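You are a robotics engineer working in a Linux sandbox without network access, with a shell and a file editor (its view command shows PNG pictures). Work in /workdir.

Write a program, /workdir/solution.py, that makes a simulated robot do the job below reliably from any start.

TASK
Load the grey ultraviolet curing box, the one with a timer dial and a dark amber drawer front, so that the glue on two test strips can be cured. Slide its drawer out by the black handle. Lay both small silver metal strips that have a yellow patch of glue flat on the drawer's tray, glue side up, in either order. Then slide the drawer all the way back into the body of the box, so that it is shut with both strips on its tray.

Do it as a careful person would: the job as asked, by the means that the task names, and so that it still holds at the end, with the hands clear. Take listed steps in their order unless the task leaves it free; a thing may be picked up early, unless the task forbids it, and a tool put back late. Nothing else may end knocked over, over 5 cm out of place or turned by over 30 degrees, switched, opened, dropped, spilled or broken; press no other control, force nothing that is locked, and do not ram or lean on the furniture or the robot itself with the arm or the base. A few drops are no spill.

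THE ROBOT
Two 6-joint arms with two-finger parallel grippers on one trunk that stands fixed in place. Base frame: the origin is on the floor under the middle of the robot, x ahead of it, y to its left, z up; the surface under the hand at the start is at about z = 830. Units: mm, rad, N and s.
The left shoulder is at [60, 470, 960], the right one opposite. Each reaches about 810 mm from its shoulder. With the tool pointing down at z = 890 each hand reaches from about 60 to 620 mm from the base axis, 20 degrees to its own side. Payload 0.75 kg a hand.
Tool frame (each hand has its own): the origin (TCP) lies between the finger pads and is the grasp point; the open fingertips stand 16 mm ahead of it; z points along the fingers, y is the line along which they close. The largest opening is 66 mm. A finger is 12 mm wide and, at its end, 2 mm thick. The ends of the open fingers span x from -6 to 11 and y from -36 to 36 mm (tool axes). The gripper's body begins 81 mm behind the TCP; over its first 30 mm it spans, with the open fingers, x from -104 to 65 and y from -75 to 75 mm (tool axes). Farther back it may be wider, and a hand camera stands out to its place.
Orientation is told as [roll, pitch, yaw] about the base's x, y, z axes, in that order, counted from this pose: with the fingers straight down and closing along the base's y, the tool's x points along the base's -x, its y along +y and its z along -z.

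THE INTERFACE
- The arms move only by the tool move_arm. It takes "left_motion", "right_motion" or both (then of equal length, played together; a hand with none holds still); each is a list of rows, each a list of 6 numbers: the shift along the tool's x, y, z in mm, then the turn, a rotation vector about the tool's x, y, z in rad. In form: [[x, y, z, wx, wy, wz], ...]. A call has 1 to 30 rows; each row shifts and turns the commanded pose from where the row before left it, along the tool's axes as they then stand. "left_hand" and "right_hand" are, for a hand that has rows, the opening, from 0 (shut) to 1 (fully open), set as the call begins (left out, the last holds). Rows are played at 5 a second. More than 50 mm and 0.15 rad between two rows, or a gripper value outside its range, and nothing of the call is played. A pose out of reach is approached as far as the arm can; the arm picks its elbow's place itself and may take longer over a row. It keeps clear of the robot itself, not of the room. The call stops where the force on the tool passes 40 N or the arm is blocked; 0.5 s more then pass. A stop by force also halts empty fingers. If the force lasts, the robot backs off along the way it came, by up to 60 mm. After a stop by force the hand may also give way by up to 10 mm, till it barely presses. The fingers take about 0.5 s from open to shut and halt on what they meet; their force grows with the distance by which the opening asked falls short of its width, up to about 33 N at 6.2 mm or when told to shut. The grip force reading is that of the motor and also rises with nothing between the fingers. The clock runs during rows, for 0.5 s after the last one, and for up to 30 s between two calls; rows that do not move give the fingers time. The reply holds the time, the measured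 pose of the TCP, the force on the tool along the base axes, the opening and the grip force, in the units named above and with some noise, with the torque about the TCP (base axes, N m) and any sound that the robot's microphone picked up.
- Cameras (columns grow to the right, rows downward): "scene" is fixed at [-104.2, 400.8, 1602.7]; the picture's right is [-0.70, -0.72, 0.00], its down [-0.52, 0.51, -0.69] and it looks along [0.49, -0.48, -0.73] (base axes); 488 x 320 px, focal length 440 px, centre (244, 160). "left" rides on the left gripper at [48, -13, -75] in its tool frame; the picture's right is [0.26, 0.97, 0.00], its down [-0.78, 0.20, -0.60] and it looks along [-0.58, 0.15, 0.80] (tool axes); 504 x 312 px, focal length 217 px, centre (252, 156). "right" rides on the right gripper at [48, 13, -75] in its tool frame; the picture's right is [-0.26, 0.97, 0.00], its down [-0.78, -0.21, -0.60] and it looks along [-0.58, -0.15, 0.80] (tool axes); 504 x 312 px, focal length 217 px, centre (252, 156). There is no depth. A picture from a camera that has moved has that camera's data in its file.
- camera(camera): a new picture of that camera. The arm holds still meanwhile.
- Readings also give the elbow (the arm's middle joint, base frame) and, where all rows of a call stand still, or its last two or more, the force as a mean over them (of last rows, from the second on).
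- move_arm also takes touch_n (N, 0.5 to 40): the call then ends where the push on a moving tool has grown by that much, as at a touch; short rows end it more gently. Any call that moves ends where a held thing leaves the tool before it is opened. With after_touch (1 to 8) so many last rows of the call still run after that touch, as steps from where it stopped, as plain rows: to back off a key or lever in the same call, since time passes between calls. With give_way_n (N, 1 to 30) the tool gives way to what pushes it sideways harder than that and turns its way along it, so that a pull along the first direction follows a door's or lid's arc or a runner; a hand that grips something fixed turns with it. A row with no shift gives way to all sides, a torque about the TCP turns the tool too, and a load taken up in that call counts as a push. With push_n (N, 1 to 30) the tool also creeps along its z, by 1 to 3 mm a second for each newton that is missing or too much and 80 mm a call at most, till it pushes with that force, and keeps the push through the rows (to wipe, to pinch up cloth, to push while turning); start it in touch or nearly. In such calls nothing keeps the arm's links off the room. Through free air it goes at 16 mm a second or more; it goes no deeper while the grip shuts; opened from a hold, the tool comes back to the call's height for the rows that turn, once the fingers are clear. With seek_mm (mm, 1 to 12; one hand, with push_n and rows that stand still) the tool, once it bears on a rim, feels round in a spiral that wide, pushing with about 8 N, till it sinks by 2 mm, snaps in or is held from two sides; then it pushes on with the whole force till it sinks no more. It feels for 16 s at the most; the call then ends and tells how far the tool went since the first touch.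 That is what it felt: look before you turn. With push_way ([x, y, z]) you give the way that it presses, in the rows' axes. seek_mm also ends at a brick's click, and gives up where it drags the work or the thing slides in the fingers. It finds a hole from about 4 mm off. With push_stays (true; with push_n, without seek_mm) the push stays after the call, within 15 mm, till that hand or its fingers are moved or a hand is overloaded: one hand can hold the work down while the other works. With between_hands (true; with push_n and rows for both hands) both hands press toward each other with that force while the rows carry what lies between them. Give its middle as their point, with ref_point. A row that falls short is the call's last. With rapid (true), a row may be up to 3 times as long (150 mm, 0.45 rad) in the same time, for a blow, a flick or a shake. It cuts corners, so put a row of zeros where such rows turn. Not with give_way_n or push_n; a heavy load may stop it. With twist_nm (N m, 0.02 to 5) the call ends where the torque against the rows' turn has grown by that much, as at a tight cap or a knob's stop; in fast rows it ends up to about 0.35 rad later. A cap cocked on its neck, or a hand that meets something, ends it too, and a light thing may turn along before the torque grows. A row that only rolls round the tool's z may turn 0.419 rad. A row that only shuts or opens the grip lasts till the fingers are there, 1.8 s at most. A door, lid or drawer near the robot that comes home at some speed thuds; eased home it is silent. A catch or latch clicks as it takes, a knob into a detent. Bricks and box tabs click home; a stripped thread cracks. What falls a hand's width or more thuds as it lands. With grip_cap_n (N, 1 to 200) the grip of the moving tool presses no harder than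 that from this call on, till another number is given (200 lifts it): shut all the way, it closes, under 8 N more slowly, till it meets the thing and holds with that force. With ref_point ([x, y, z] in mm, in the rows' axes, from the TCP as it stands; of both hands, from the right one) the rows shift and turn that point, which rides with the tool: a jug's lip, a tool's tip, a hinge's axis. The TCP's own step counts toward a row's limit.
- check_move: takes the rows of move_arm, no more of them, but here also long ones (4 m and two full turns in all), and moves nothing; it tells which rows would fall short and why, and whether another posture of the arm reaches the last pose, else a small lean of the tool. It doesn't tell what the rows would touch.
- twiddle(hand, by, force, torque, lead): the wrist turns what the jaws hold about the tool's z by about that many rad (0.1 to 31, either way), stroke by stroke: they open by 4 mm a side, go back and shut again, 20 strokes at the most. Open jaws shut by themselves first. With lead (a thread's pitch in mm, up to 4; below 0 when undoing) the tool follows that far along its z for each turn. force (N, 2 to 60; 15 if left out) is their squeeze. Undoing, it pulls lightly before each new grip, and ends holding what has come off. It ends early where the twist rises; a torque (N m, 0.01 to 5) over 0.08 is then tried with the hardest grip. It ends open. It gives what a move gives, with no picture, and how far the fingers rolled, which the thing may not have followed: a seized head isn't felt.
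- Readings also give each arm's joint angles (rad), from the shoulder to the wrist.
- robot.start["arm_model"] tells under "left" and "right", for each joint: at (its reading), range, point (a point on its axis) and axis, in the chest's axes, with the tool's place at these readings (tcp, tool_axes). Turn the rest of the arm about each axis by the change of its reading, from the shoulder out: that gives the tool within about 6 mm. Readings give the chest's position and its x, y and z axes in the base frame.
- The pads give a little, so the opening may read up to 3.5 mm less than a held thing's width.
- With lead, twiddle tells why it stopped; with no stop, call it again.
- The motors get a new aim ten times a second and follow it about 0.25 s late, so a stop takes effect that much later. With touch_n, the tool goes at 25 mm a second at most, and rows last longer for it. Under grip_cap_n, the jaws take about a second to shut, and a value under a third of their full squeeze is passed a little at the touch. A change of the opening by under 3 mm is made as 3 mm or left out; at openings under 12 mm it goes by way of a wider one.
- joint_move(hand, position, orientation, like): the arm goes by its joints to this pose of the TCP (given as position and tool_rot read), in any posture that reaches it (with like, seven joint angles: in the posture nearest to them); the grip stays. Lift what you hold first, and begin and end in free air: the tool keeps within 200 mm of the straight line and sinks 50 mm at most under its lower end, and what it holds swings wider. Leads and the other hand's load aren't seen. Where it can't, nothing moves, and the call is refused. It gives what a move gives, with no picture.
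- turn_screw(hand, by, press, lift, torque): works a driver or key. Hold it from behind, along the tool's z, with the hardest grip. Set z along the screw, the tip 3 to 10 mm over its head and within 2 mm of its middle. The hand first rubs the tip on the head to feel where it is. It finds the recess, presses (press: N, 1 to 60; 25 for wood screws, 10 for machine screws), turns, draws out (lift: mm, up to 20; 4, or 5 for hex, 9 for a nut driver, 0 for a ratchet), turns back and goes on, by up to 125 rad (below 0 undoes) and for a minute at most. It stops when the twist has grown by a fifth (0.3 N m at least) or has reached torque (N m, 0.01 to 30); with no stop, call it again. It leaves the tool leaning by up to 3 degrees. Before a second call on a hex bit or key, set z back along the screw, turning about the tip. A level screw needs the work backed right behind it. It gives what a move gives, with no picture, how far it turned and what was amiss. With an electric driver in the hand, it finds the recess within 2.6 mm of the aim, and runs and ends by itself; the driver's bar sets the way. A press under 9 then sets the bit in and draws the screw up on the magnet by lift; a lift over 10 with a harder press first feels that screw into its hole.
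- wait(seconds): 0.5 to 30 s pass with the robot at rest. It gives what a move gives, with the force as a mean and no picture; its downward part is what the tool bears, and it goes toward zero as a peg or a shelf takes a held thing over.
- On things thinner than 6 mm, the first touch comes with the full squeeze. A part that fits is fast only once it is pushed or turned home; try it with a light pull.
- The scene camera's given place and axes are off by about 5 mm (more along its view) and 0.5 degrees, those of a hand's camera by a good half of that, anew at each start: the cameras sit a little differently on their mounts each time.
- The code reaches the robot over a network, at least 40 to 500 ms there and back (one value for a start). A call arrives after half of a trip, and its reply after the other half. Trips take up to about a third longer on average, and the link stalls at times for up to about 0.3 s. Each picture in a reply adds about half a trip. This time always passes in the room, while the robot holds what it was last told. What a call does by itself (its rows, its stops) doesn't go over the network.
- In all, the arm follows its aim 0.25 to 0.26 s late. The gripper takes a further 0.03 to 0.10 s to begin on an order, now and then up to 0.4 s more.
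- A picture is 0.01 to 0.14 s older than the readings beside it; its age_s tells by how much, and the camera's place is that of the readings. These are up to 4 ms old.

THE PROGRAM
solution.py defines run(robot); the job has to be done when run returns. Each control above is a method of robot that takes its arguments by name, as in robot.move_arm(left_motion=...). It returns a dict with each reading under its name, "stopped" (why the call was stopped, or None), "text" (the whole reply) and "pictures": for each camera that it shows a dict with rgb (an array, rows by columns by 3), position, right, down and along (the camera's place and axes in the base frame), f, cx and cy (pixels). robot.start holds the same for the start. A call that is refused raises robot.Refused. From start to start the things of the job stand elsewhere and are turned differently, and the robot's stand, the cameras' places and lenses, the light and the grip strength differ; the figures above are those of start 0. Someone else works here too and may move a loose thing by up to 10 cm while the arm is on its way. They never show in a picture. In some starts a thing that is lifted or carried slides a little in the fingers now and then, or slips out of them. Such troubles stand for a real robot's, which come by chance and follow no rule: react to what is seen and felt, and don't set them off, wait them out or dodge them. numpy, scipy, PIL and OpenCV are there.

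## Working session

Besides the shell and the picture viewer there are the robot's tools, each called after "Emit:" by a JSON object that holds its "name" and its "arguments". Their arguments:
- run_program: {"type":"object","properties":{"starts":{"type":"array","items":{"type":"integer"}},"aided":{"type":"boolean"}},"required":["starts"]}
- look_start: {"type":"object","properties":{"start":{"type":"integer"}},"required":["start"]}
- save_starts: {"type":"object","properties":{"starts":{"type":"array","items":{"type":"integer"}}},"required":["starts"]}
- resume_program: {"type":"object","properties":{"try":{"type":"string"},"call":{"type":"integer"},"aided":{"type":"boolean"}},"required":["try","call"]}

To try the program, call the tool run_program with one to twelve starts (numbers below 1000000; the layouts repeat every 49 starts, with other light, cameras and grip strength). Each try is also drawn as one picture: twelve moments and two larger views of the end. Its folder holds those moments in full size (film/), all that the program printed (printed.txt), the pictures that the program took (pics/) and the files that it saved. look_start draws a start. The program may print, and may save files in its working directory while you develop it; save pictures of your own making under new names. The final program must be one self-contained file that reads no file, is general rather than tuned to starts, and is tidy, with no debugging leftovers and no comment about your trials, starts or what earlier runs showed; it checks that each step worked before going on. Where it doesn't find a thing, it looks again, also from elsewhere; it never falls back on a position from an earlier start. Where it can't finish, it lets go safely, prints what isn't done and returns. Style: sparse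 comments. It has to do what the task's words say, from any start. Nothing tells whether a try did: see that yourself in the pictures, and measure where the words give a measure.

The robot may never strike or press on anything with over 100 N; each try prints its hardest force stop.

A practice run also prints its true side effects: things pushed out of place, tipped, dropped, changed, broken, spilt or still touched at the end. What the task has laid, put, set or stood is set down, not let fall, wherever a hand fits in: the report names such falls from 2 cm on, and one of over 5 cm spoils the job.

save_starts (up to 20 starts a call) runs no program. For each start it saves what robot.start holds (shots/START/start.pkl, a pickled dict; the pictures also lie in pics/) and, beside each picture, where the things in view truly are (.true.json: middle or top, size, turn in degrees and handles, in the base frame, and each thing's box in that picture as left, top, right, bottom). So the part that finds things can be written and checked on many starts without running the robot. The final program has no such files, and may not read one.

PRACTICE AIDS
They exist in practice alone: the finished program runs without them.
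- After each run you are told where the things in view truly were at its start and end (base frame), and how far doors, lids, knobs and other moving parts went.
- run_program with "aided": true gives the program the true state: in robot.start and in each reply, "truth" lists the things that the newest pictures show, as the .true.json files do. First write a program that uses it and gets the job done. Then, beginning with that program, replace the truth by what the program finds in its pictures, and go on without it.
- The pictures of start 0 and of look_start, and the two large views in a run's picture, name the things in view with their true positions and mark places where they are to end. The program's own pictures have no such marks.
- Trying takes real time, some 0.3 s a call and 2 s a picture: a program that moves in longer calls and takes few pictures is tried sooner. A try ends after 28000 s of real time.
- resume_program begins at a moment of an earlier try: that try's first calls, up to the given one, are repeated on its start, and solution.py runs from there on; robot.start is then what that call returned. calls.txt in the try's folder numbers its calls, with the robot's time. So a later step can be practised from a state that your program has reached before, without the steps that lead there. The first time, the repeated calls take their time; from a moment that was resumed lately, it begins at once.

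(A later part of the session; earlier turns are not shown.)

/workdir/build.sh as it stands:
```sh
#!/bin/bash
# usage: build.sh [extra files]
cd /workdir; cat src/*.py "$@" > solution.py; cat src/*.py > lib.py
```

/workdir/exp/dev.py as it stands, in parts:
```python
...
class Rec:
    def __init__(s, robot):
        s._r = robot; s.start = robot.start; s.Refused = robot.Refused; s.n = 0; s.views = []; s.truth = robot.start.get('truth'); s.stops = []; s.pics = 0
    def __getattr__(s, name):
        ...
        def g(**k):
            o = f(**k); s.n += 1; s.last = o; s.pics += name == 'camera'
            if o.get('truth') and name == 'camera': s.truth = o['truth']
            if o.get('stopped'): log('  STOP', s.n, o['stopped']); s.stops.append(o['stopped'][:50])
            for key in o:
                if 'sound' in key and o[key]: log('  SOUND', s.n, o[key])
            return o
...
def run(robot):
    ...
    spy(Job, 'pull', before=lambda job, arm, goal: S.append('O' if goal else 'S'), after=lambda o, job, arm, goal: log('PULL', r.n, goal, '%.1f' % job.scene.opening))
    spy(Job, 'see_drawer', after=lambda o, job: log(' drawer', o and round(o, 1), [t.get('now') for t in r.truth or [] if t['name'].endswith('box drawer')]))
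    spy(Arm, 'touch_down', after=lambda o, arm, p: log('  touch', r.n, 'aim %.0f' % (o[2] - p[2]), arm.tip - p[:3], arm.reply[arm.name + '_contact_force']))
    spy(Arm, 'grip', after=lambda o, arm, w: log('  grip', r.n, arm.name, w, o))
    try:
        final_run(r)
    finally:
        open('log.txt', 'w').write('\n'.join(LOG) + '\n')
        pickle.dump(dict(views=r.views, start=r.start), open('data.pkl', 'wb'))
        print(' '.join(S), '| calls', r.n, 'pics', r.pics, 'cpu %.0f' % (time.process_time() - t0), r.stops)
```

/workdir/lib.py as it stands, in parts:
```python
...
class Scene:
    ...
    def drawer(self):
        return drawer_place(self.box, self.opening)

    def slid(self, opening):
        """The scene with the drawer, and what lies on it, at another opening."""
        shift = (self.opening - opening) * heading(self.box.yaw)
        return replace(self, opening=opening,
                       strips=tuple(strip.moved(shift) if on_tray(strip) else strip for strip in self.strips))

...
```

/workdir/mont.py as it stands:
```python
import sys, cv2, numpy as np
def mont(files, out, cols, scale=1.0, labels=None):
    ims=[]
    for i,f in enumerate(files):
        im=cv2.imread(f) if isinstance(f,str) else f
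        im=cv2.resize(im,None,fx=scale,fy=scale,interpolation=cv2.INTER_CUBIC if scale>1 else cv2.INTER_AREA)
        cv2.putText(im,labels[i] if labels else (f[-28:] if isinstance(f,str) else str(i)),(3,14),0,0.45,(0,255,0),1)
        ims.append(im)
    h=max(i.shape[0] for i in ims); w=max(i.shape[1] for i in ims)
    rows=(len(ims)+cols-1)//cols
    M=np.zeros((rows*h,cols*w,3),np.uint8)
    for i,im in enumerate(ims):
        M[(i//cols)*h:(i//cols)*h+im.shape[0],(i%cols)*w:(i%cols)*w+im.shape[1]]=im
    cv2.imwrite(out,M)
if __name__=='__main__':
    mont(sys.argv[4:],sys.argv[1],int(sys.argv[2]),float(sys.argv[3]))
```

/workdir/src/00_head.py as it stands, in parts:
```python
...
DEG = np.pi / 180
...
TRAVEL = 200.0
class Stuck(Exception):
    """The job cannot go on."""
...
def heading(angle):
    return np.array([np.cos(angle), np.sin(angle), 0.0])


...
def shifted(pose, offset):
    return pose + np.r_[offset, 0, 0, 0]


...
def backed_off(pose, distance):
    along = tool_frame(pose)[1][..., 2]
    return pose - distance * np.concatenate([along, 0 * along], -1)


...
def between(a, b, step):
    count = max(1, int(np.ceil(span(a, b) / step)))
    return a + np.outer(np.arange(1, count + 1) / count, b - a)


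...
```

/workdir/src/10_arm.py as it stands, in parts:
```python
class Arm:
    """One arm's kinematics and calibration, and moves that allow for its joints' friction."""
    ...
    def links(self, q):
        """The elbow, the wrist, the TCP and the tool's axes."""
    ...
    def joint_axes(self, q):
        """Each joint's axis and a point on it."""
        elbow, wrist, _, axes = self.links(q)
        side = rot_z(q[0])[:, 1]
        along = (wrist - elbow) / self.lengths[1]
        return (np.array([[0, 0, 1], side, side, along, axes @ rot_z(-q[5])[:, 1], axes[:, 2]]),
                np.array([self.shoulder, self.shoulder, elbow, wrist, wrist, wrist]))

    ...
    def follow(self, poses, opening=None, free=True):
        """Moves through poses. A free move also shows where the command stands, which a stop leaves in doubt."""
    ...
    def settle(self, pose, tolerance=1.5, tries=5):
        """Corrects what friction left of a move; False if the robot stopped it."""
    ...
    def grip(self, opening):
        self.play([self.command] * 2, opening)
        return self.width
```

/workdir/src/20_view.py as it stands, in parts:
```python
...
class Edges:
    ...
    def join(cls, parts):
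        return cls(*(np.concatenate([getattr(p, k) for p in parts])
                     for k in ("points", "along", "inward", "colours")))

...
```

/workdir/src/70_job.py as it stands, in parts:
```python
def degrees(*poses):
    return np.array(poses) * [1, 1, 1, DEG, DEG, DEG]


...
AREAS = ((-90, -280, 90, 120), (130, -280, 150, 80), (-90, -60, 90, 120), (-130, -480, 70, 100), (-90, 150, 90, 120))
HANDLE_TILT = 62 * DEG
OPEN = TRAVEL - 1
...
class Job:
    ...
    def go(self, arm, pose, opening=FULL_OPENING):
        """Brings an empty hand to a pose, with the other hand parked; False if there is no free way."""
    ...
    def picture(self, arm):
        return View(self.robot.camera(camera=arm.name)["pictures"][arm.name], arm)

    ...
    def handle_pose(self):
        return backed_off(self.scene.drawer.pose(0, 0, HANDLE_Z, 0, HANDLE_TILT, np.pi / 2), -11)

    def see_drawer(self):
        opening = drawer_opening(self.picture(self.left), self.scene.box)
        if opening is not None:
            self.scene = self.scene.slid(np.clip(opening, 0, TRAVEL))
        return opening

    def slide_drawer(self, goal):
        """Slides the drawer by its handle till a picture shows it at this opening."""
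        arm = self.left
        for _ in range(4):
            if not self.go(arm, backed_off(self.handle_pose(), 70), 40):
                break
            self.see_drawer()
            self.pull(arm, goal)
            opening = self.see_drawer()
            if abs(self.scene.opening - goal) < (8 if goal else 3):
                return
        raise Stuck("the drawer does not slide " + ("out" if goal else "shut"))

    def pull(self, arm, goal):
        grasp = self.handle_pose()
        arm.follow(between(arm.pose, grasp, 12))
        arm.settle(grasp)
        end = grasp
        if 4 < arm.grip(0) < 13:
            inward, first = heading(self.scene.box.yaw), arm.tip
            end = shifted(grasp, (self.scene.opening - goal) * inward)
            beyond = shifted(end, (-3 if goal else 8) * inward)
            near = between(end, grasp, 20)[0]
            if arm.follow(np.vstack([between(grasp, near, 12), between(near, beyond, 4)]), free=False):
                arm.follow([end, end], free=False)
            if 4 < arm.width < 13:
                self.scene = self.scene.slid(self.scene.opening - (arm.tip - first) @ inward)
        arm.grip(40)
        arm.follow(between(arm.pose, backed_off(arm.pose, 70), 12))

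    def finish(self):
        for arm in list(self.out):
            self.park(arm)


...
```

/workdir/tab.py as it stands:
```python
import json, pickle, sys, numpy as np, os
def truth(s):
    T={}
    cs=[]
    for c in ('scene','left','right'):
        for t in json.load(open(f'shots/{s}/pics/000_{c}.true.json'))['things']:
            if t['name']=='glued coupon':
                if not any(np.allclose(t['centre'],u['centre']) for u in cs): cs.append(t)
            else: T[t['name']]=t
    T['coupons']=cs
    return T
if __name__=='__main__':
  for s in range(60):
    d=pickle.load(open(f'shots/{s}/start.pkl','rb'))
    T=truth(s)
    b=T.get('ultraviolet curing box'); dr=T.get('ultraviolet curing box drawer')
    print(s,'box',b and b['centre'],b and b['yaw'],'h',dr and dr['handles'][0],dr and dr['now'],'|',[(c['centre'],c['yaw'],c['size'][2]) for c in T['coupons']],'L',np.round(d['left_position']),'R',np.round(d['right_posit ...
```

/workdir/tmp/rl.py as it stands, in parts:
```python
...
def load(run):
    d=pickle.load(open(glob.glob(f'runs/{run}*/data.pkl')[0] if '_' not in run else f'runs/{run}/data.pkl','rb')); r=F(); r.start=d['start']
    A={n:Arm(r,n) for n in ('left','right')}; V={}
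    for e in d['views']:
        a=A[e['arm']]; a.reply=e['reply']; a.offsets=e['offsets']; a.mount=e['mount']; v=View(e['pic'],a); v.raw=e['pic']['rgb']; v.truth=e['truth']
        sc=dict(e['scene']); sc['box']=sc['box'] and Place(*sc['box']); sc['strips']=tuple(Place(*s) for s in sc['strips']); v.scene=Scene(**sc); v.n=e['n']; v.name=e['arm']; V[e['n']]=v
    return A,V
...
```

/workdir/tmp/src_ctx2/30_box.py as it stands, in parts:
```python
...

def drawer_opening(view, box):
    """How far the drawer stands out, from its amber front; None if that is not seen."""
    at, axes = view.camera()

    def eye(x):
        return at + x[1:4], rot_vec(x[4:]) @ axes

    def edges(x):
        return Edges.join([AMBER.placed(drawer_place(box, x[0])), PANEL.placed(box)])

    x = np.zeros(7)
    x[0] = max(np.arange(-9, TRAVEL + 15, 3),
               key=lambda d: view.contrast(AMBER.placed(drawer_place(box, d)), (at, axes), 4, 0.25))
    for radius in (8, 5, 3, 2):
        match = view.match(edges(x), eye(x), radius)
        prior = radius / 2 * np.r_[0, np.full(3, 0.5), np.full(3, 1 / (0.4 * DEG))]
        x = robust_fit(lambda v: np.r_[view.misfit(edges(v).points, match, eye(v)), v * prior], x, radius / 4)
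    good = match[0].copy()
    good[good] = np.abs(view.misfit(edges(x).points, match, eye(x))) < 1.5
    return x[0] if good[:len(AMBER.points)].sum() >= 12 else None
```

View /workdir/tmp/m.png

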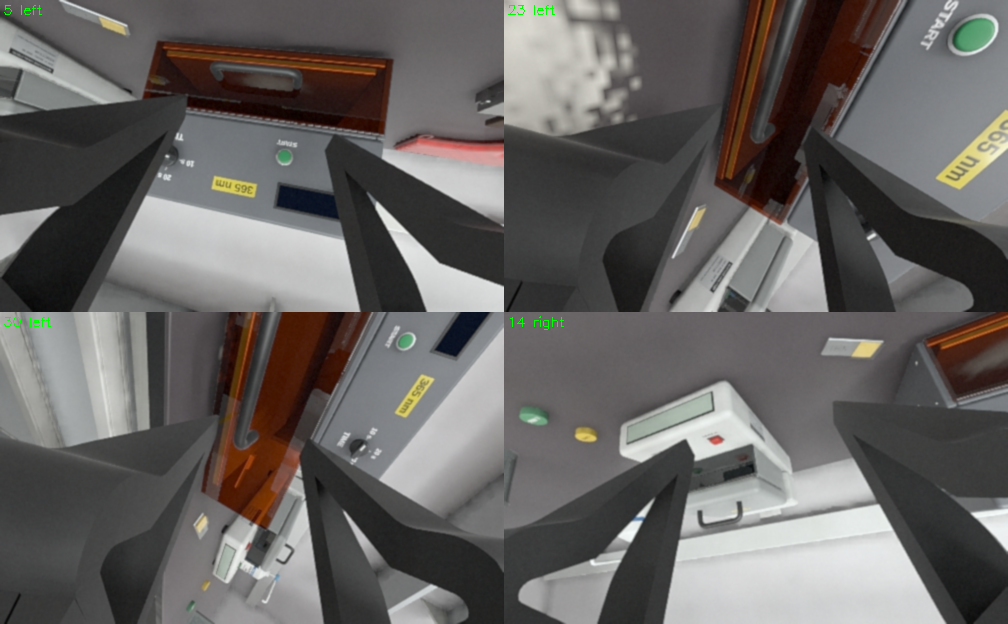

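```bash
cd /workdir && python - <<'EOF'
s=open('src/70_job.py').read()
a=s.index('    def see_drawer(self):'); b=s.index('    def finish(self):')
s=s[:a]+'''    def see_drawer(self):
        """Measures the drawer's opening from in front of it; None if it is not seen."""
        for pose in DRAWER_POSES:
            if self.go(self.left, self.scene.drawer.pose(*pose)):
                opening = drawer_opening(self.picture(self.left), self.scene.box, self.scene.opening)
                if opening is not None:
                    return opening
        return None

    def slide_drawer(self, goal):
        """Slides the drawer by its handle till it is seen to stand at this opening."""
        for _ in range(4):
            if not self.go(self.left, backed_off(self.handle_pose(), 70), HANDLE_OPENING):
                break
            held = self.pull(self.left, goal)
            seen = self.see_drawer()
            if seen is not None and not (held and goal):
                self.scene = self.scene.slid(np.clip(seen, 0, TRAVEL))
            if abs(self.scene.opening - goal) < (8 if goal else 4):
                return
        raise Stuck("the drawer does not slide " + ("out" if goal else "shut"))

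    def pull(self, arm, goal):
        """One go at the handle; True if it stayed in the fingers all the way."""
        grasp = self.handle_pose()
        arm.follow(between(arm.pose, grasp, 12))
        arm.settle(grasp)
        held = 3 < arm.grip(0) < 16
        if held:
            inward, first = heading(self.scene.box.yaw), arm.tip
            end = shifted(grasp, (self.scene.opening - goal) * inward)
            beyond, near = shifted(end, (-3 if goal else 8) * inward), between(end, grasp, 20)[0]
            if arm.follow(np.vstack([between(grasp, near, 12), between(near, beyond, 4)]), free=False):
                arm.follow([end, end], free=False)
            held = 3 < arm.width < 16
            self.scene = self.scene.slid(np.clip(self.scene.opening - (arm.tip - first) @ inward, 0, TRAVEL))
        arm.grip(HANDLE_OPENING)
        arm.follow(between(arm.pose, backed_off(arm.pose, 70), 12))
        return held

'''+s[b:]
s=s.replace("HANDLE_TILT = 62 * DEG","DRAWER_POSES = degrees((-60, 30, 1000, -15, 32, 0), (-50, 70, 990, -40, 30, 0))\nHANDLE_TILT = 62 * DEG\nHANDLE_OPENING = 40.0")
open('src/70_job.py','w').write(s)
s=open('src/30_box.py').read()
s=s.replace("def drawer_opening(view, box):","def drawer_opening(view, box, expected):")
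s=s.replace("max(np.arange(-9, TRAVEL + 15, 3),","max(np.arange(max(expected - 90, -9), min(expected + 90, TRAVEL + 12), 3),")
open('src/30_box.py','w').write(s)
EOF
./build.sh exp/dev.py
```

```text
(no output)
```

Emit:
{"name": "run_program", "arguments": {"starts": [5,48], "aided": true}}

```text
start 5: the program ran to its end; ended at 301 s after 160 calls; force stops 0; side effects: none; picture: runs/015_start5/film.png
truly, at the start (base frame, mm): ultraviolet curing box drawer middle [687.0, 100.0, 867.0], slid to 0.0 (shut 0.0, open 200.0); glued coupon middle [571.0, -138.0, 834.0], turned 58.0 degrees; glued coupon middle [432.0, -182.0, 835.0], turned 110.0 degrees; ultraviolet curing box timer dial middle [590.0, 0.0, 1002.0], turned to 0.0 degrees (shut 0.0, open 160.0); ultraviolet curing box start button middle [597.0, 150.0, 978.0], slid to -0.0 (shut 0.0, open 3.0); ultraviolet curing box power button middle [597.0, 215.0, 978.0], slid to -0.0 (shut 0.0, open 3.0); moisture analyser power button middle [565.0, -350.0, 903.0], slid to -0.0 (shut 0.0, open 3.0)
truly, at the end (base frame, mm): ultraviolet curing box drawer middle [680.0, 100.0, 867.0], slid to 6.8 (shut 0.0, open 200.0); moisture analyser power button middle [565.0, -350.0, 903.0], slid to -0.0 (shut 0.0, open 3.0); moisture analyser start button middle [565.0, -450.0, 903.0], slid to -0.0 (shut 0.0, open 3.0); sheet mould middle [577.0, 460.0, 841.0], turned -90.0 degrees; mould top plate middle [646.0, 460.0, 853.0], turned -90.0 degrees; sheet mould middle [577.0, 660.0, 841.0], turned -90.0 degrees; ultraviolet curing box timer dial middle [590.0, 0.0, 1002.0], turned to 0.0 degrees (shut 0.0, open 160.0); mould top plate middle [646.0, 660.0, 853.0], turned -90.0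 degrees; moisture analyser lid middle [698.0, -400.0, 964.0], turned to -0.0 degrees (shut 0.0, open 85.0)
truly, parts that move: ultraviolet curing box drawer slides from 0 (shut) to 200 (open) mm: 0 at the start, 0 to 200 on the way, 6.8 at the end; ultraviolet curing box timer dial turns from 0 (shut) to 160 (open) degrees: 0 at the start, 0 to 0 on the way, 0 at the end; ultraviolet curing box start button slides from 0 (shut) to 3 (open) mm: -0 at the start, -0 to -0 on the way, -0 at the end; ultraviolet curing box power button slides from 0 (shut) to 3 (open) mm: -0 at the start, -0 to -0 on the way, -0 at the end; moisture analyser power button slides from 0 (shut) to 3 (open) mm: -0 at the start, -0 to -0 on the way, -0 at the end; moisture analyser lid turns from 0 (shut) to 85 (open) degrees: -0 at the start, -0 to -0 on the way, -0 at the end; sixth compounding bench drawer slides from 0 (shut) to 360 (open) mm: 0 at the start, 0 to 0 on the way, 0 at the end; moisture analyser start button slides from 0 (shut) to 3 (open) mm: -0 at the start, -0 to -0 on the way, -0 at the end
Not done: the drawer does not slide shut
i i O T LETGO i T T S S S S | calls 160 pics 22 cpu 6 ['stopped in row 8 (right hand): the held thing left']

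start 48: the program ran to its end; ended at 310 s after 153 calls; force stops 2, the hardest at 40 N; side effects: none; picture: runs/015_start48/film.png
truly, at the start (base frame, mm): ultraviolet curing box drawer middle [537.0, 150.0, 867.0], slid to 0.0 (shut 0.0, open 200.0); glued coupon middle [379.0, -111.0, 834.0], turned 39.0 degrees; glued coupon middle [675.0, -103.0, 835.0], turned -42.0 degrees; ultraviolet curing box start button middle [447.0, 200.0, 978.0], slid to -0.0 (shut 0.0, open 3.0); ultraviolet curing box timer dial middle [440.0, 50.0, 1002.0], turned to 0.0 degrees (shut 0.0, open 160.0); ultraviolet curing box power button middle [447.0, 265.0, 978.0], slid to -0.0 (shut 0.0, open 3.0); moisture analyser power button middle [415.0, -300.0, 903.0], slid to -0.0 (shut 0.0, open 3.0); ultraviolet curing box middle [600.0, 150.0, 945.0], turned -90.0 degrees; moisture analyser start button middle [415.0, -400.0, 903.0], slid to -0.0 (shut 0.0, open 3.0); moisture analyser lid middle [548.0, -350.0, 964.0], turned to -0.0 degrees (shut 0.0, open 85.0); sheet mould middle [427.0, 510.0, 841.0], turned -90.0 degrees; mould top plate middle [496.0, 510.0, 853.0], turned -90.0 degrees; moisture analyser middle [550.0, -350.0, 905.0], turned -90.0 degrees
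truly, at the end (base frame, mm): ultraviolet curing box drawer middle [532.0, 150.0, 867.0], slid to 5.0 (shut 0.0, open 200.0); moisture analyser power button middle [415.0, -300.0, 903.0], slid to -0.0 (shut 0.0, open 3.0); moisture analyser start button middle [415.0, -400.0, 903.0], slid to -0.0 (shut 0.0, open 3.0); moisture analyser lid middle [548.0, -350.0, 964.0], turned to -0.0 degrees (shut 0.0, open 85.0); mould top plate middle [496.0, 510.0, 853.0], turned -90.0 degrees; sheet mould middle [427.0, 510.0, 841.0], turned -90.0 degrees; ultraviolet curing box start button middle [447.0, 200.0, 978.0], slid to -0.0 (shut 0.0, open 3.0); mould top plate middle [496.0, 710.0, 853.0], turned -90.0 degrees; sheet mould middle [427.0, 710.0, 841.0], turned -90.0 degrees; moisture analyser middle [550.0, -350.0, 905.0], turned -90.0 degrees; ultraviolet curing box timer dial middle [440.0, 50.0, 1002.0], turned to 0.0 degrees (shut 0.0, open 160.0); hot press pump lever middle [463.0, 895.0, 1073.0], turned to -0.0 degrees (shut 0.0, open 28.0)
truly, parts that move: ultraviolet curing box drawer slides from 0 (shut) to 200 (open) mm: 0 at the start, 0 to 200 on the way, 5 at the end; ultraviolet curing box start button slides from 0 (shut) to 3 (open) mm: -0 at the start, -0 to -0 on the way, -0 at the end; ultraviolet curing box timer dial turns from 0 (shut) to 160 (open) degrees: 0 at the start, 0 to 0 on the way, 0 at the end; ultraviolet curing box power button slides from 0 (shut) to 3 (open) mm: -0 at the start, -0 to -0 on the way, -0 at the end; moisture analyser power button slides from 0 (shut) to 3 (open) mm: -0 at the start, -0 to -0 on the way, -0 at the end; moisture analyser start button slides from 0 (shut) to 3 (open) mm: -0 at the start, -0 to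 -0 on the way, -0 at the end; moisture analyser lid turns from 0 (shut) to 85 (open) degrees: -0 at the start, -0 to -0 on the way, -0 at the end; hot press pump lever turns from 0 (shut) to 28 (open) degrees: -0 at the start, -0 to -0 on the way, -0 at the end
Not done: the drawer does not slide shut
i d i i d O T T S S S S | calls 153 pics 23 cpu 10 ['stopped in row 3 (right hand): the force on the to', 'stopped in row 3 (right hand): the force on the to']
```

```bash
cd /workdir && sed -n '/PULL/,$p' runs/015_start5/log.txt | cut -c1-170; echo ======; sed -n '/analyser/,$p' runs/015_start48/log.txt | cut -c1-170 | grep -v "fit (" | head -60
```

```text
PULL 35 199.0 196.7
  grip 37 left 66.0 65.6
 pic 38 left [304 127 1002 -15 32 0]
 drawer 197.3 [198.2]
SHIFT 40 carry (429 -185 830 109) -> (462 32 862 99) [435 -201 832 109 22 0] [465 15 864 99 22 0] 3
 pic 41 right [441 -217 879 109 23 0]
   fit (430 -180 828 109) 0.77 d172
   fit (573 -138 831 58) 0.00 d240
  seen 41 ['(430 -180 830 109)'] hints 2 [([571.0, -138.0, 834.0], 58.0), ([432.0, -182.0, 835.0], 110.0)]
  touch 48 aim 2 [-0.1 -0.2  5.6] [3.5, -0.3, 12.7]
  grip 49 right 0 23.8
  STOP 51 stopped in row 8 (right hand): the held thing left the tool; the commanded pose is now the measured one
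 LETGO 51
  grip 52 right 37.0 37.0
  grip 54 right 46.0 46.0
 pic 55 right [450 -139 930 105 21 0]
   fit (594 -106 830 -123) 0.12 d220
   fit (425 -88 825 -70) 0.29 d191
  seen 55 [] hints 2 [([571.0, -138.0, 834.0], 58.0), ([442.0, -128.0, 835.0], 108.0)]
 inspect [ 437.1 -107.8  830. ]
  grip 57 right 66.0 66.0
 pic 58 right [381 -109 944 19 0 0]
   fit (439 -132 830 107) 1.00 d218
   fit (568 -143 830 57) 1.00 d310
  seen 58 ['(439 -132 830 107)', '(568 -143 830 57)'] hints 2 [([571.0, -138.0, 834.0], 58.0), ([442.0, -128.0, 835.0], 108.0)]
SHIFT 59 carry (439 -132 830 107) -> (470 32 862 99) [444 -148 832 107 30 0] [473 15 864 99 30 0] 3
 pic 60 right [453 -171 879 106 31 0]
   fit (574 -140 832 58) 1.00 d203
   fit (440 -126 831 107) 0.77 d181
  seen 60 ['(574 -140 830 58)', '(440 -126 830 107)'] hints 2 [([571.0, -138.0, 834.0], 58.0), ([442.0, -128.0, 835.0], 108.0)]
  touch 65 aim 4 [ 0.7 -0.7  6.5] [5.4, 1.0, 10.4]
  grip 66 right 0 23.8
  touch 80 aim 0 [-0.2  1.8  4.6] [2.5, -0.3, 8.6]
  grip 81 right 37.0 36.7
  grip 83 right 46.0 45.8
 pic 84 right [476 -10 916 99 30 0]
   fit (469 41 856 100) 0.77 d183
  seen 84 ['(469 41 862 100)'] hints 0 [([571.0, -138.0, 834.0], 58.0), ([470.0, 34.0, 867.0], 100.0)]
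SHIFT 85 carry (574 -140 830 58) -> (534 24 862 59) [564 -154 832 58 30 0] [526 9 864 59 30 0] 3
 pic 86 right [552 -177 874 58 30 0]
   fit (571 -142 833 57) 1.00 d172
  seen 86 ['(571 -142 830 57)'] hints 0 [([571.0, -138.0, 834.0], 58.0), ([470.0, 34.0, 867.0], 100.0)]
  touch 94 aim 2 [-1.7  0.7  5.2] [-0.6, -1.0, 12.2]
  grip 95 right 0 23.8
  touch 105 aim 4 [ 1.4 -1.5  3.9] [7.4, 5.6, 8.1]
  grip 106 right 37.0 36.7
  grip 108 right 46.0 45.8
 pic 109 right [514 -13 916 59 30 0]
   fit (469 43 856 99) 0.82 d167
   fit (537 24 862 58) 1.00 d176
  seen 109 ['(469 43 862 99)', '(537 24 862 58)'] hints 0 [([535.0, 26.0, 866.0], 59.0), ([470.0, 34.0, 867.0], 100.0)]
  grip 111 right 66.0 65.8
  grip 116 left 0 9.7
  grip 119 left 40.0 40.3
PULL 120 0 0.0
  grip 122 left 66.0 66.0
 pic 123 left [501 126 997 -15 32 0]
 drawer 7.1 [7.1]
  grip 131 left 0 9.7
  grip 134 left 40.0 40.3
PULL 135 0 0.0
  grip 137 left 66.0 66.0
 pic 138 left [503 124 999 -15 32 0]
 drawer 5.3 [5.0]
  grip 142 left 0 9.7
  grip 145 left 40.0 40.3
PULL 146 0 0.4
  grip 148 left 66.0 66.0
 pic 149 left [502 124 998 -15 32 0]
 drawer 5.7 [5.3]
  grip 152 left 0 9.7
  grip 155 left 40.0 40.3
PULL 156 0 2.9
  grip 158 left 66.0 66.0
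 pic 159 left [500 125 1002 -15 32 0]
 drawer 6.7 [6.8]
======
analyser [array([   5. , -447.7,  906. ])]
 inspect [ 672.7 -127.1  836.5]
 pic 16 right [571 -121 901 4 29 0]
  seen 16 ['(679 -108 830 -45)'] hints 2 [([379.0, -111.0, 834.0], 39.0), ([675.0, -103.0, 835.0], -42.0)]
SHIFT 17 drag (679 -108 830 -45) -> (495 -158 830 -45) [663 -93 836 25 36 0] [480 -142 836 25 36 0] 0
 pic 18 right [637 -105 872 25 36 0]
  seen 18 ['(674 -107 830 -45)'] hints 2 [([379.0, -111.0, 834.0], 39.0), ([675.0, -103.0, 835.0], -42.0)]
  STOP 21 stopped in row 3 (right hand): the force on the tool passed its limit at 40 N (the readings are from after the stop); the commanded pose is now the measured one
  touch 21 aim 17 [ 0.5  0.  17. ] [9.9, 6.9, 2.2]
  grip 27 right 46.0 46.5
 pic 28 right [447 -155 880 25 36 0]
  seen 28 [] hints 1 [([379.0, -111.0, 834.0], 39.0), ([672.0, -103.0, 835.0], -41.0)]
 inspect [ 499.3 -155.8  830. ]
  grip 30 right 66.0 66.0
 pic 31 right [450 -129 942 -15 0 0]
  seen 31 [] hints 2 [([379.0, -111.0, 834.0], 39.0), ([672.0, -103.0, 835.0], -41.0)]
 pic 33 right [482 -210 944 85 0 0]
  seen 33 [] hints 2 [([379.0, -111.0, 834.0], 39.0), ([672.0, -103.0, 835.0], -41.0)]
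 inspect [ 684.5 -124.   836.5]
 pic 36 right [584 -117 905 4 30 0]
  seen 36 ['(674 -109 830 -43)'] hints 2 [([379.0, -111.0, 834.0], 39.0), ([672.0, -103.0, 835.0], -41.0)]
SHIFT 37 drag (674 -109 830 -43) -> (539 -145 830 -43) [664 -99 837 15 42 0] [529 -136 837 15 42 0] 0
 pic 38 right [632 -110 871 16 42 0]
  seen 38 ['(673 -109 830 -44)'] hints 2 [([379.0, -111.0, 834.0], 39.0), ([672.0, -103.0, 835.0], -41.0)]
  touch 44 aim 2 [1.2 1.7 7.7] [-15.4, -10.6, 6.9]
  grip 49 right 46.0 46.5
 pic 50 right [496 -144 884 15 42 0]
  seen 50 ['(538 -144 830 -42)'] hints 0 [([379.0, -111.0, 834.0], 39.0), ([537.0, -139.0, 835.0], -40.0)]
  grip 52 right 66.0 66.0
  grip 55 left 0 9.7
  grip 58 left 40.0 39.8
PULL 59 199.0 200.0
  grip 61 left 66.0 65.8
 pic 62 left [151 183 1001 -17 32 0]
 drawer 198.1 [199.8]
SHIFT 64 carry (381 -117 830 38) -> (371 74 862 38) [367 -128 832 38 22 0] [357 63 864 38 22 0] 3
 pic 65 right [354 -141 880 38 23 0]
  seen 65 ['(378 -114 830 37)'] hints 0 [([379.0, -111.0, 834.0], 39.0), ([537.0, -139.0, 835.0], -40.0)]
  touch 70 aim 2 [0.  0.  5.2] [-6.1, -7.5, 9.8]
  grip 71 right 0 24.2
  touch 79 aim 2 [ 3.2 -1.4  4.2] [-0.7, 0.1, 8.4]
  grip 80 right 37.0 36.8
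  grip 82 right 46.0 46.0
 pic 83 right [341 48 915 38 22 0]
  seen 83 ['(376 73 862 37)'] hints 0 [([377.0, 76.0, 866.0], 39.0), ([537.0, -139.0, 835.0], -40.0)]
SHIFT 85 carry (538 -144 830 -42) -> (308 106 862 98) [524 -131 831 -42 12 0] [311 87 863 98 12 0] 4
 pic 86 right [515 -124 877 -42 12 0]
  seen 86 ['(531 -144 830 -41)'] hints 0 [([377.0, 76.0, 866.0], 39.0), ([537.0, -139.0, 835.0], -40.0)]
  touch 94 aim 2 [0.3 1.4 6.4] [0.0, 0.3, 11.9]
  grip 95 right 0 23.9
  STOP 103 stopped in row 3 (right hand): the force on the tool passed its limit at 40 N (the readings are from after the stop); the commanded pose is now the measured on
  touch 103 aim 18 [ 1.4  0.5 17.8] [9.7, 17.5, 3.1]
  grip 104 right 37.0 37.0
  grip 106 right 46.0 46.0
 pic 107 right [314 78 934 98 13 0]
  seen 107 ['(373 74 862 37)', '(308 105 862 97)'] hints 0 [([377.0, 76.0, 866.0], 39.0), ([314.0, 108.0, 867.0], 99.0)]
  grip 109 right 66.0 66.0
  grip 114 left 0 9.7
  grip 117 left 40.0 39.8
PULL 118 0 0.8
```

```bash
cd /workdir && head -3 runs/015_start48/calls.txt | cut -c1-300; python - <<'EOF'
s=open('exp/dev.py').read()
s=s.replace("s.last = o; s.pics","s.last = o; s.calls.append((name, k, {a: b for a, b in o.items() if a not in ('pictures', 'truth')})); s.pics").replace("s.stops = [];","s.stops = []; s.calls = [];").replace("dict(views=r.views,","dict(calls=r.calls, views=r.views,")
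open('exp/dev.py','w').write(s)
EOF
sed -n '19,23p;100,104p;115,119p' runs/015_start48/calls.txt | cut -c1-420
```

```text
1 2.4 s move_arm
2 5.8 s move_arm
3 5.9 s camera
19 32.0 s move_arm
20 33.2 s move_arm
21 34.4 s move_arm
22 37.0 s move_arm
23 39.5 s move_arm
100 193.5 s move_arm
101 194.7 s move_arm
102 195.9 s move_arm
103 197.1 s move_arm
104 198.7 s move_arm
115 224.2 s move_arm
116 225.6 s move_arm
117 227.2 s move_arm
118 229.4 s move_arm
119 234.0 s move_arm
```

```bash
cd /workdir && python - <<'EOF'
s=open('src/70_job.py').read()
s=s.replace('''            end = shifted(grasp, (self.scene.opening - goal) * inward)
            beyond, near = shifted(end, (-3 if goal else 8) * inward), between(end, grasp, 20)[0]
            if arm.follow(np.vstack([between(grasp, near, 12), between(near, beyond, 4)]), free=False):
                arm.follow([end, end], free=False)
''','''            end = shifted(grasp, (self.scene.opening - goal + (-4 if goal else 10)) * inward)
            near = between(end, grasp, 28)[0]
            arm.follow(np.vstack([between(grasp, near, 12), between(near, end, 4)]), free=False)
''')
open('src/70_job.py','w').write(s)
EOF
./build.sh exp/dev.py
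```

```text
(no output)
```

Emit:
{"name": "run_program", "arguments": {"starts": [48], "aided": true}}

```text
start 48: the program ran to its end; ended at 200 s after 99 calls; force stops 3, the hardest at 40 N; side effects: none; picture: runs/016_start48/film.png
truly, at the start (base frame, mm): ultraviolet curing box drawer middle [537.0, 150.0, 867.0], slid to 0.0 (shut 0.0, open 200.0); glued coupon middle [379.0, -111.0, 834.0], turned 39.0 degrees; glued coupon middle [675.0, -103.0, 835.0], turned -42.0 degrees; ultraviolet curing box start button middle [447.0, 200.0, 978.0], slid to -0.0 (shut 0.0, open 3.0); ultraviolet curing box timer dial middle [440.0, 50.0, 1002.0], turned to 0.0 degrees (shut 0.0, open 160.0); ultraviolet curing box power button middle [447.0, 265.0, 978.0], slid to -0.0 (shut 0.0, open 3.0); moisture analyser power button middle [415.0, -300.0, 903.0], slid to -0.0 (shut 0.0, open 3.0); ultraviolet curing box middle [600.0, 150.0, 945.0], turned -90.0 degrees; moisture analyser start button middle [415.0, -400.0, 903.0], slid to -0.0 (shut 0.0, open 3.0); moisture analyser lid middle [548.0, -350.0, 964.0], turned to -0.0 degrees (shut 0.0, open 85.0); sheet mould middle [427.0, 510.0, 841.0], turned -90.0 degrees; mould top plate middle [496.0, 510.0, 853.0], turned -90.0 degrees; moisture analyser middle [550.0, -350.0, 905.0], turned -90.0 degrees
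truly, at the end (base frame, mm): ultraviolet curing box drawer middle [536.0, 151.0, 867.0], slid to 0.0 (shut 0.0, open 200.0); moisture analyser power button middle [415.0, -300.0, 903.0], slid to -0.0 (shut 0.0, open 3.0); moisture analyser start button middle [415.0, -400.0, 903.0], slid to -0.0 (shut 0.0, open 3.0); moisture analyser lid middle [548.0, -350.0, 964.0], turned to -0.0 degrees (shut 0.0, open 85.0); mould top plate middle [496.0, 510.0, 853.0], turned -90.0 degrees; sheet mould middle [427.0, 510.0, 841.0], turned -90.0 degrees; ultraviolet curing box start button middle [447.0, 202.0, 978.0], slid to -0.0 (shut 0.0, open 3.0); moisture analyser middle [550.0, -350.0, 905.0], turned -90.0 degrees; mould top plate middle [496.0, 710.0, 853.0], turned -90.0 degrees; sheet mould middle [427.0, 710.0, 841.0], turned -90.0 degrees; ultraviolet curing box timer dial middle [439.0, 52.0, 1002.0], turned to 0.0 degrees (shut 0.0, open 160.0); hot press pump lever middle [463.0, 895.0, 1073.0], turned to -0.0 degrees (shut 0.0, open 28.0)
truly, parts that move: ultraviolet curing box drawer slides from 0 (shut) to 200 (open) mm: 0 at the start, 0 to 200 on the way, 0 at the end; ultraviolet curing box start button slides from 0 (shut) to 3 (open) mm: -0 at the start, -0 to -0 on the way, -0 at the end; ultraviolet curing box timer dial turns from 0 (shut) to 160 (open) degrees: 0 at the start, 0 to 0 on the way, 0 at the end; ultraviolet curing box power button slides from 0 (shut) to 3 (open) mm: -0 at the start, -0 to -0 on the way, -0 at the end; moisture analyser power button slides from 0 (shut) to 3 (open) mm: -0 at the start, -0 to -0 on the way, -0 at the end; moisture analyser start button slides from 0 (shut) to 3 (open) mm: -0 at the start, -0 to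 -0 on the way, -0 at the end; moisture analyser lid turns from 0 (shut) to 85 (open) degrees: -0 at the start, -0 to -0 on the way, -0 at the end; hot press pump lever turns from 0 (shut) to 28 (open) degrees: -0 at the start, -0 to -0 on the way, -0 at the end
Done: the drawer is shut with both strips on its tray.
i i d O T T S | calls 99 pics 16 cpu 7 ['stopped in row 3 (right hand): the force on the to', 'stopped in row 3 (right hand): the force on the to', 'stopped in row 6 (right hand): the force on the to']
```

```bash
cd /workdir && cat > tmp/calls.py <<'EOF'
from rl import *
d=pickle.load(open(f'runs/{sys.argv[1]}/data.pkl','rb')); C=d['calls']
ns=[]
for a in sys.argv[2:]:
    lo,hi=(a.split('-')*2)[:2] if '-' not in a else a.split('-'); ns+=range(int(lo),int(hi)+1)
if not ns:
    for i,(n,k,o) in enumerate(C):
        if o.get('stopped'): ns+=range(i-1,i+3)
for i in ns:
    n,k,o=C[i-1]
    if n!='move_arm': print(i,n); continue
    h='left' if 'left_motion' in k else 'right'; rows=np.array(k[h+'_motion'])
    print(i,h[0],len(rows),'sum',np.r_[rows[:,:3].sum(0),np.degrees(rows[:,3:].sum(0))],'pos',np.array(o[h+'_position']),'F',o[h+'_contact_force'],'T',o[h+'_wrist_torque'],'q',np.degrees(o[h+'_joint angles'])[[0,1,3,4,5,6]],'w',o[h+'_width'],'STOP' if o['stopped'] else '')
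EOF
python tmp/calls.py 016_start48; grep -A1 -B3 STOP runs/016_start48/log.txt | cut -c1-150
```

```text
22 r 9 sum [-37.3  37.2 184.7  12.7 -17.7  27.7] pos [ 632.6 -105.9  875.5] F [-21.3, -13.9, 2.1] T [-0.16, 0.32, -0.02] q [33.3 50.8 51.7 -4.3 42.2  7.7] w 0.0 
23 r 6 sum [-8.6  5.9 28.5  0.1 -0.2 -0. ] pos [652.1 -89.8 856.2] F [-23.6, -15.7, 0.4] T [0.14, -0.14, 0.03] q [33.7 60.1 37.6 -4.9 46.7  8.5] w 0.0 
24 r 3 sum [-20.4  -3.3 -22.1  -0.1  -2.6   0.4] pos [654.5 -91.3 856.9] F [19.0, 12.0, 2.0] T [-0.16, 0.35, 0.0] q [33.5 59.9 38.  -4.8 45.8  8.3] w 0.0 STOP
25 r 10 sum [ 29.1  12.  -36.7   0.1  -1.8   0.2] pos [ 608.3 -101.6  854.8] F [23.5, 16.8, -3.7] T [-0.19, 0.33, -0.06] q [35.4 47.1 63.7 -9.1 32.5 14.2] w 0.0 
80 r 22 sum [-41.4 -49.7  21.6  27.5   2.7  67.4] pos [339.  124.6 891. ] F [-14.9, -33.8, -4.0] T [0.32, -0.1, 0.03] q [65.2 55.4 35.6 -1.3 66.6  4.6] w 23.9 
81 r 3 sum [ -8.5   2.8 -16.4  -0.8  -1.8   0.3] pos [336.2 126.3 891.8] F [0.6, -1.2, -3.2] T [-0.2, -0.01, 0.04] q [65.3 55.5 35.4 -0.6 66.7  4.6] w 23.9 
82 r 3 sum [-4.  -1.5 -6.7  0.4 -0.9 -0.2] pos [337.5 126.4 891.9] F [-12.0, -25.4, -5.5] T [0.33, -0.14, 0.0] q [65.3 55.2 36.  -0.9 66.   4.6] w 23.9 STOP
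83 r 4 sum [0. 0. 0. 0. 0. 0.] pos [337.6 126.6 892.1] F [-3.4, -7.4, -2.3] T [0.13, 0.03, 0.01] q [65.3 55.3 35.9 -0.9 66.   4.6] w 37.0 
82 r 3 sum [-4.  -1.5 -6.7  0.4 -0.9 -0.2] pos [337.5 126.4 891.9] F [-12.0, -25.4, -5.5] T [0.33, -0.14, 0.0] q [65.3 55.2 36.  -0.9 66.   4.6] w 23.9 STOP
83 r 4 sum [0. 0. 0. 0. 0. 0.] pos [337.6 126.6 892.1] F [-3.4, -7.4, -2.3] T [0.13, 0.03, 0.01] q [65.3 55.3 35.9 -0.9 66.   4.6] w 37.0 
84 r 8 sum [ -8.    3.8 -67.2   0.   -1.6  -0.2] pos [332.6 122.6 916.6] F [-14.0, -32.5, -6.1] T [0.32, -0.05, 0.03] q [65.5 52.5 36.6 -0.7 68.   4.5] w 37.0 STOP
85 r 4 sum [0. 0. 0. 0. 0. 0.] pos [332.3 123.  916.9] F [-2.4, -4.1, 2.0] T [-0.24, 0.05, 0.01] q [65.5 52.6 36.3 -0.6 68.1  4.5] w 46.0 
 pic 21 right [577 -212 1004 55 15 0]
   fit (672 -103 833 -43) 1.00 d326
  seen 21 ['(672 -103 830 -43)'] hints 3 [([379.0, -111.0, 834.0], 39.0), ([675.0, -103.0, 835.0], -42.0)]
  STOP 24 stopped in row 3 (right hand): the force on the tool passed its limit at 40 N (the readings are from after the stop); the commanded pose is 
  touch 24 aim 12 [ 0.3  0.2 11.6] [19.0, 12.0, 2.0]
--
  seen 71 ['(489 -143 830 -28)'] hints 0 [([378.0, 77.0, 866.0], 38.0), ([496.0, -143.0, 835.0], -28.0)]
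  touch 75 aim 4 [0.5 1.4 7.7] [19.0, 9.3, 16.2]
  grip 76 right 0 23.9
  STOP 82 stopped in row 3 (right hand): the force on the tool passed its limit at 40 N (the readings are from after the stop); the commanded pose is 
  touch 82 aim 14 [-0.5  0.5 14. ] [-12.0, -25.4, -5.5]
  grip 83 right 37.0 37.0
  STOP 84 stopped in row 6 (right hand): the force on the tool passed its limit at 40 N (the readings are from after the stop); the commanded pose is 
  grip 85 right 46.0 46.0
```

```bash
cd /workdir
cat > exp/e5.py <<'EOF'

import pickle
np.set_printoptions(precision=1, suppress=True, linewidth=190)
def run(robot):
    L, R = Arm(robot, 'left'), Arm(robot, 'right'); out = []
    def at(bend, az=-0.6):
        d = np.sqrt(305.8 ** 2 + 300 ** 2 + 2 * 305.8 * 300 * np.cos(bend * DEG)); h = np.sqrt(d * d - 170 ** 2) + 216 * np.sin(.35)
        return np.r_[R.shoulder[:2] + h * heading(az)[:2], 960 + 170 - 216 * np.cos(.35), az, .35, 0]
    R.follow(between(R.pose, np.array([280, -400, 1085, 0, 0, 0.]), 40))
    R.follow(between(R.pose, at(70), 40)); txt = []
    for b in (55, 45, 37, 30, 24, 18, 24, 30, 37, 45, 55, 70):
        c0 = R.command.copy(); ok = R.follow(between(R.pose, at(b), 6)); F = np.array(R.reply['right_contact_force']); q = R.joints
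        el, wr, tcp, ax = R.links(q); M = np.array(R.reply['right_wrist_torque']); axes, pts = R.joint_axes(q)
        tau = (axes * (np.cross(tcp - pts, F) / 1000 + M)).sum(1)
        txt.append('%d:%.0f %.0fN%s(%.1f %.1f|%.1f %.1f)' % (b, np.degrees(q[2]), F @ heading(-.6), '' if ok else '!', tau[1], tau[2], *np.degrees(R.command - q)[1:3]))
    print(' '.join(txt))
EOF
cat src/00_head.py src/10_arm.py src/20_view.py exp/e5.py > solution.py
```

```text
(no output)
```

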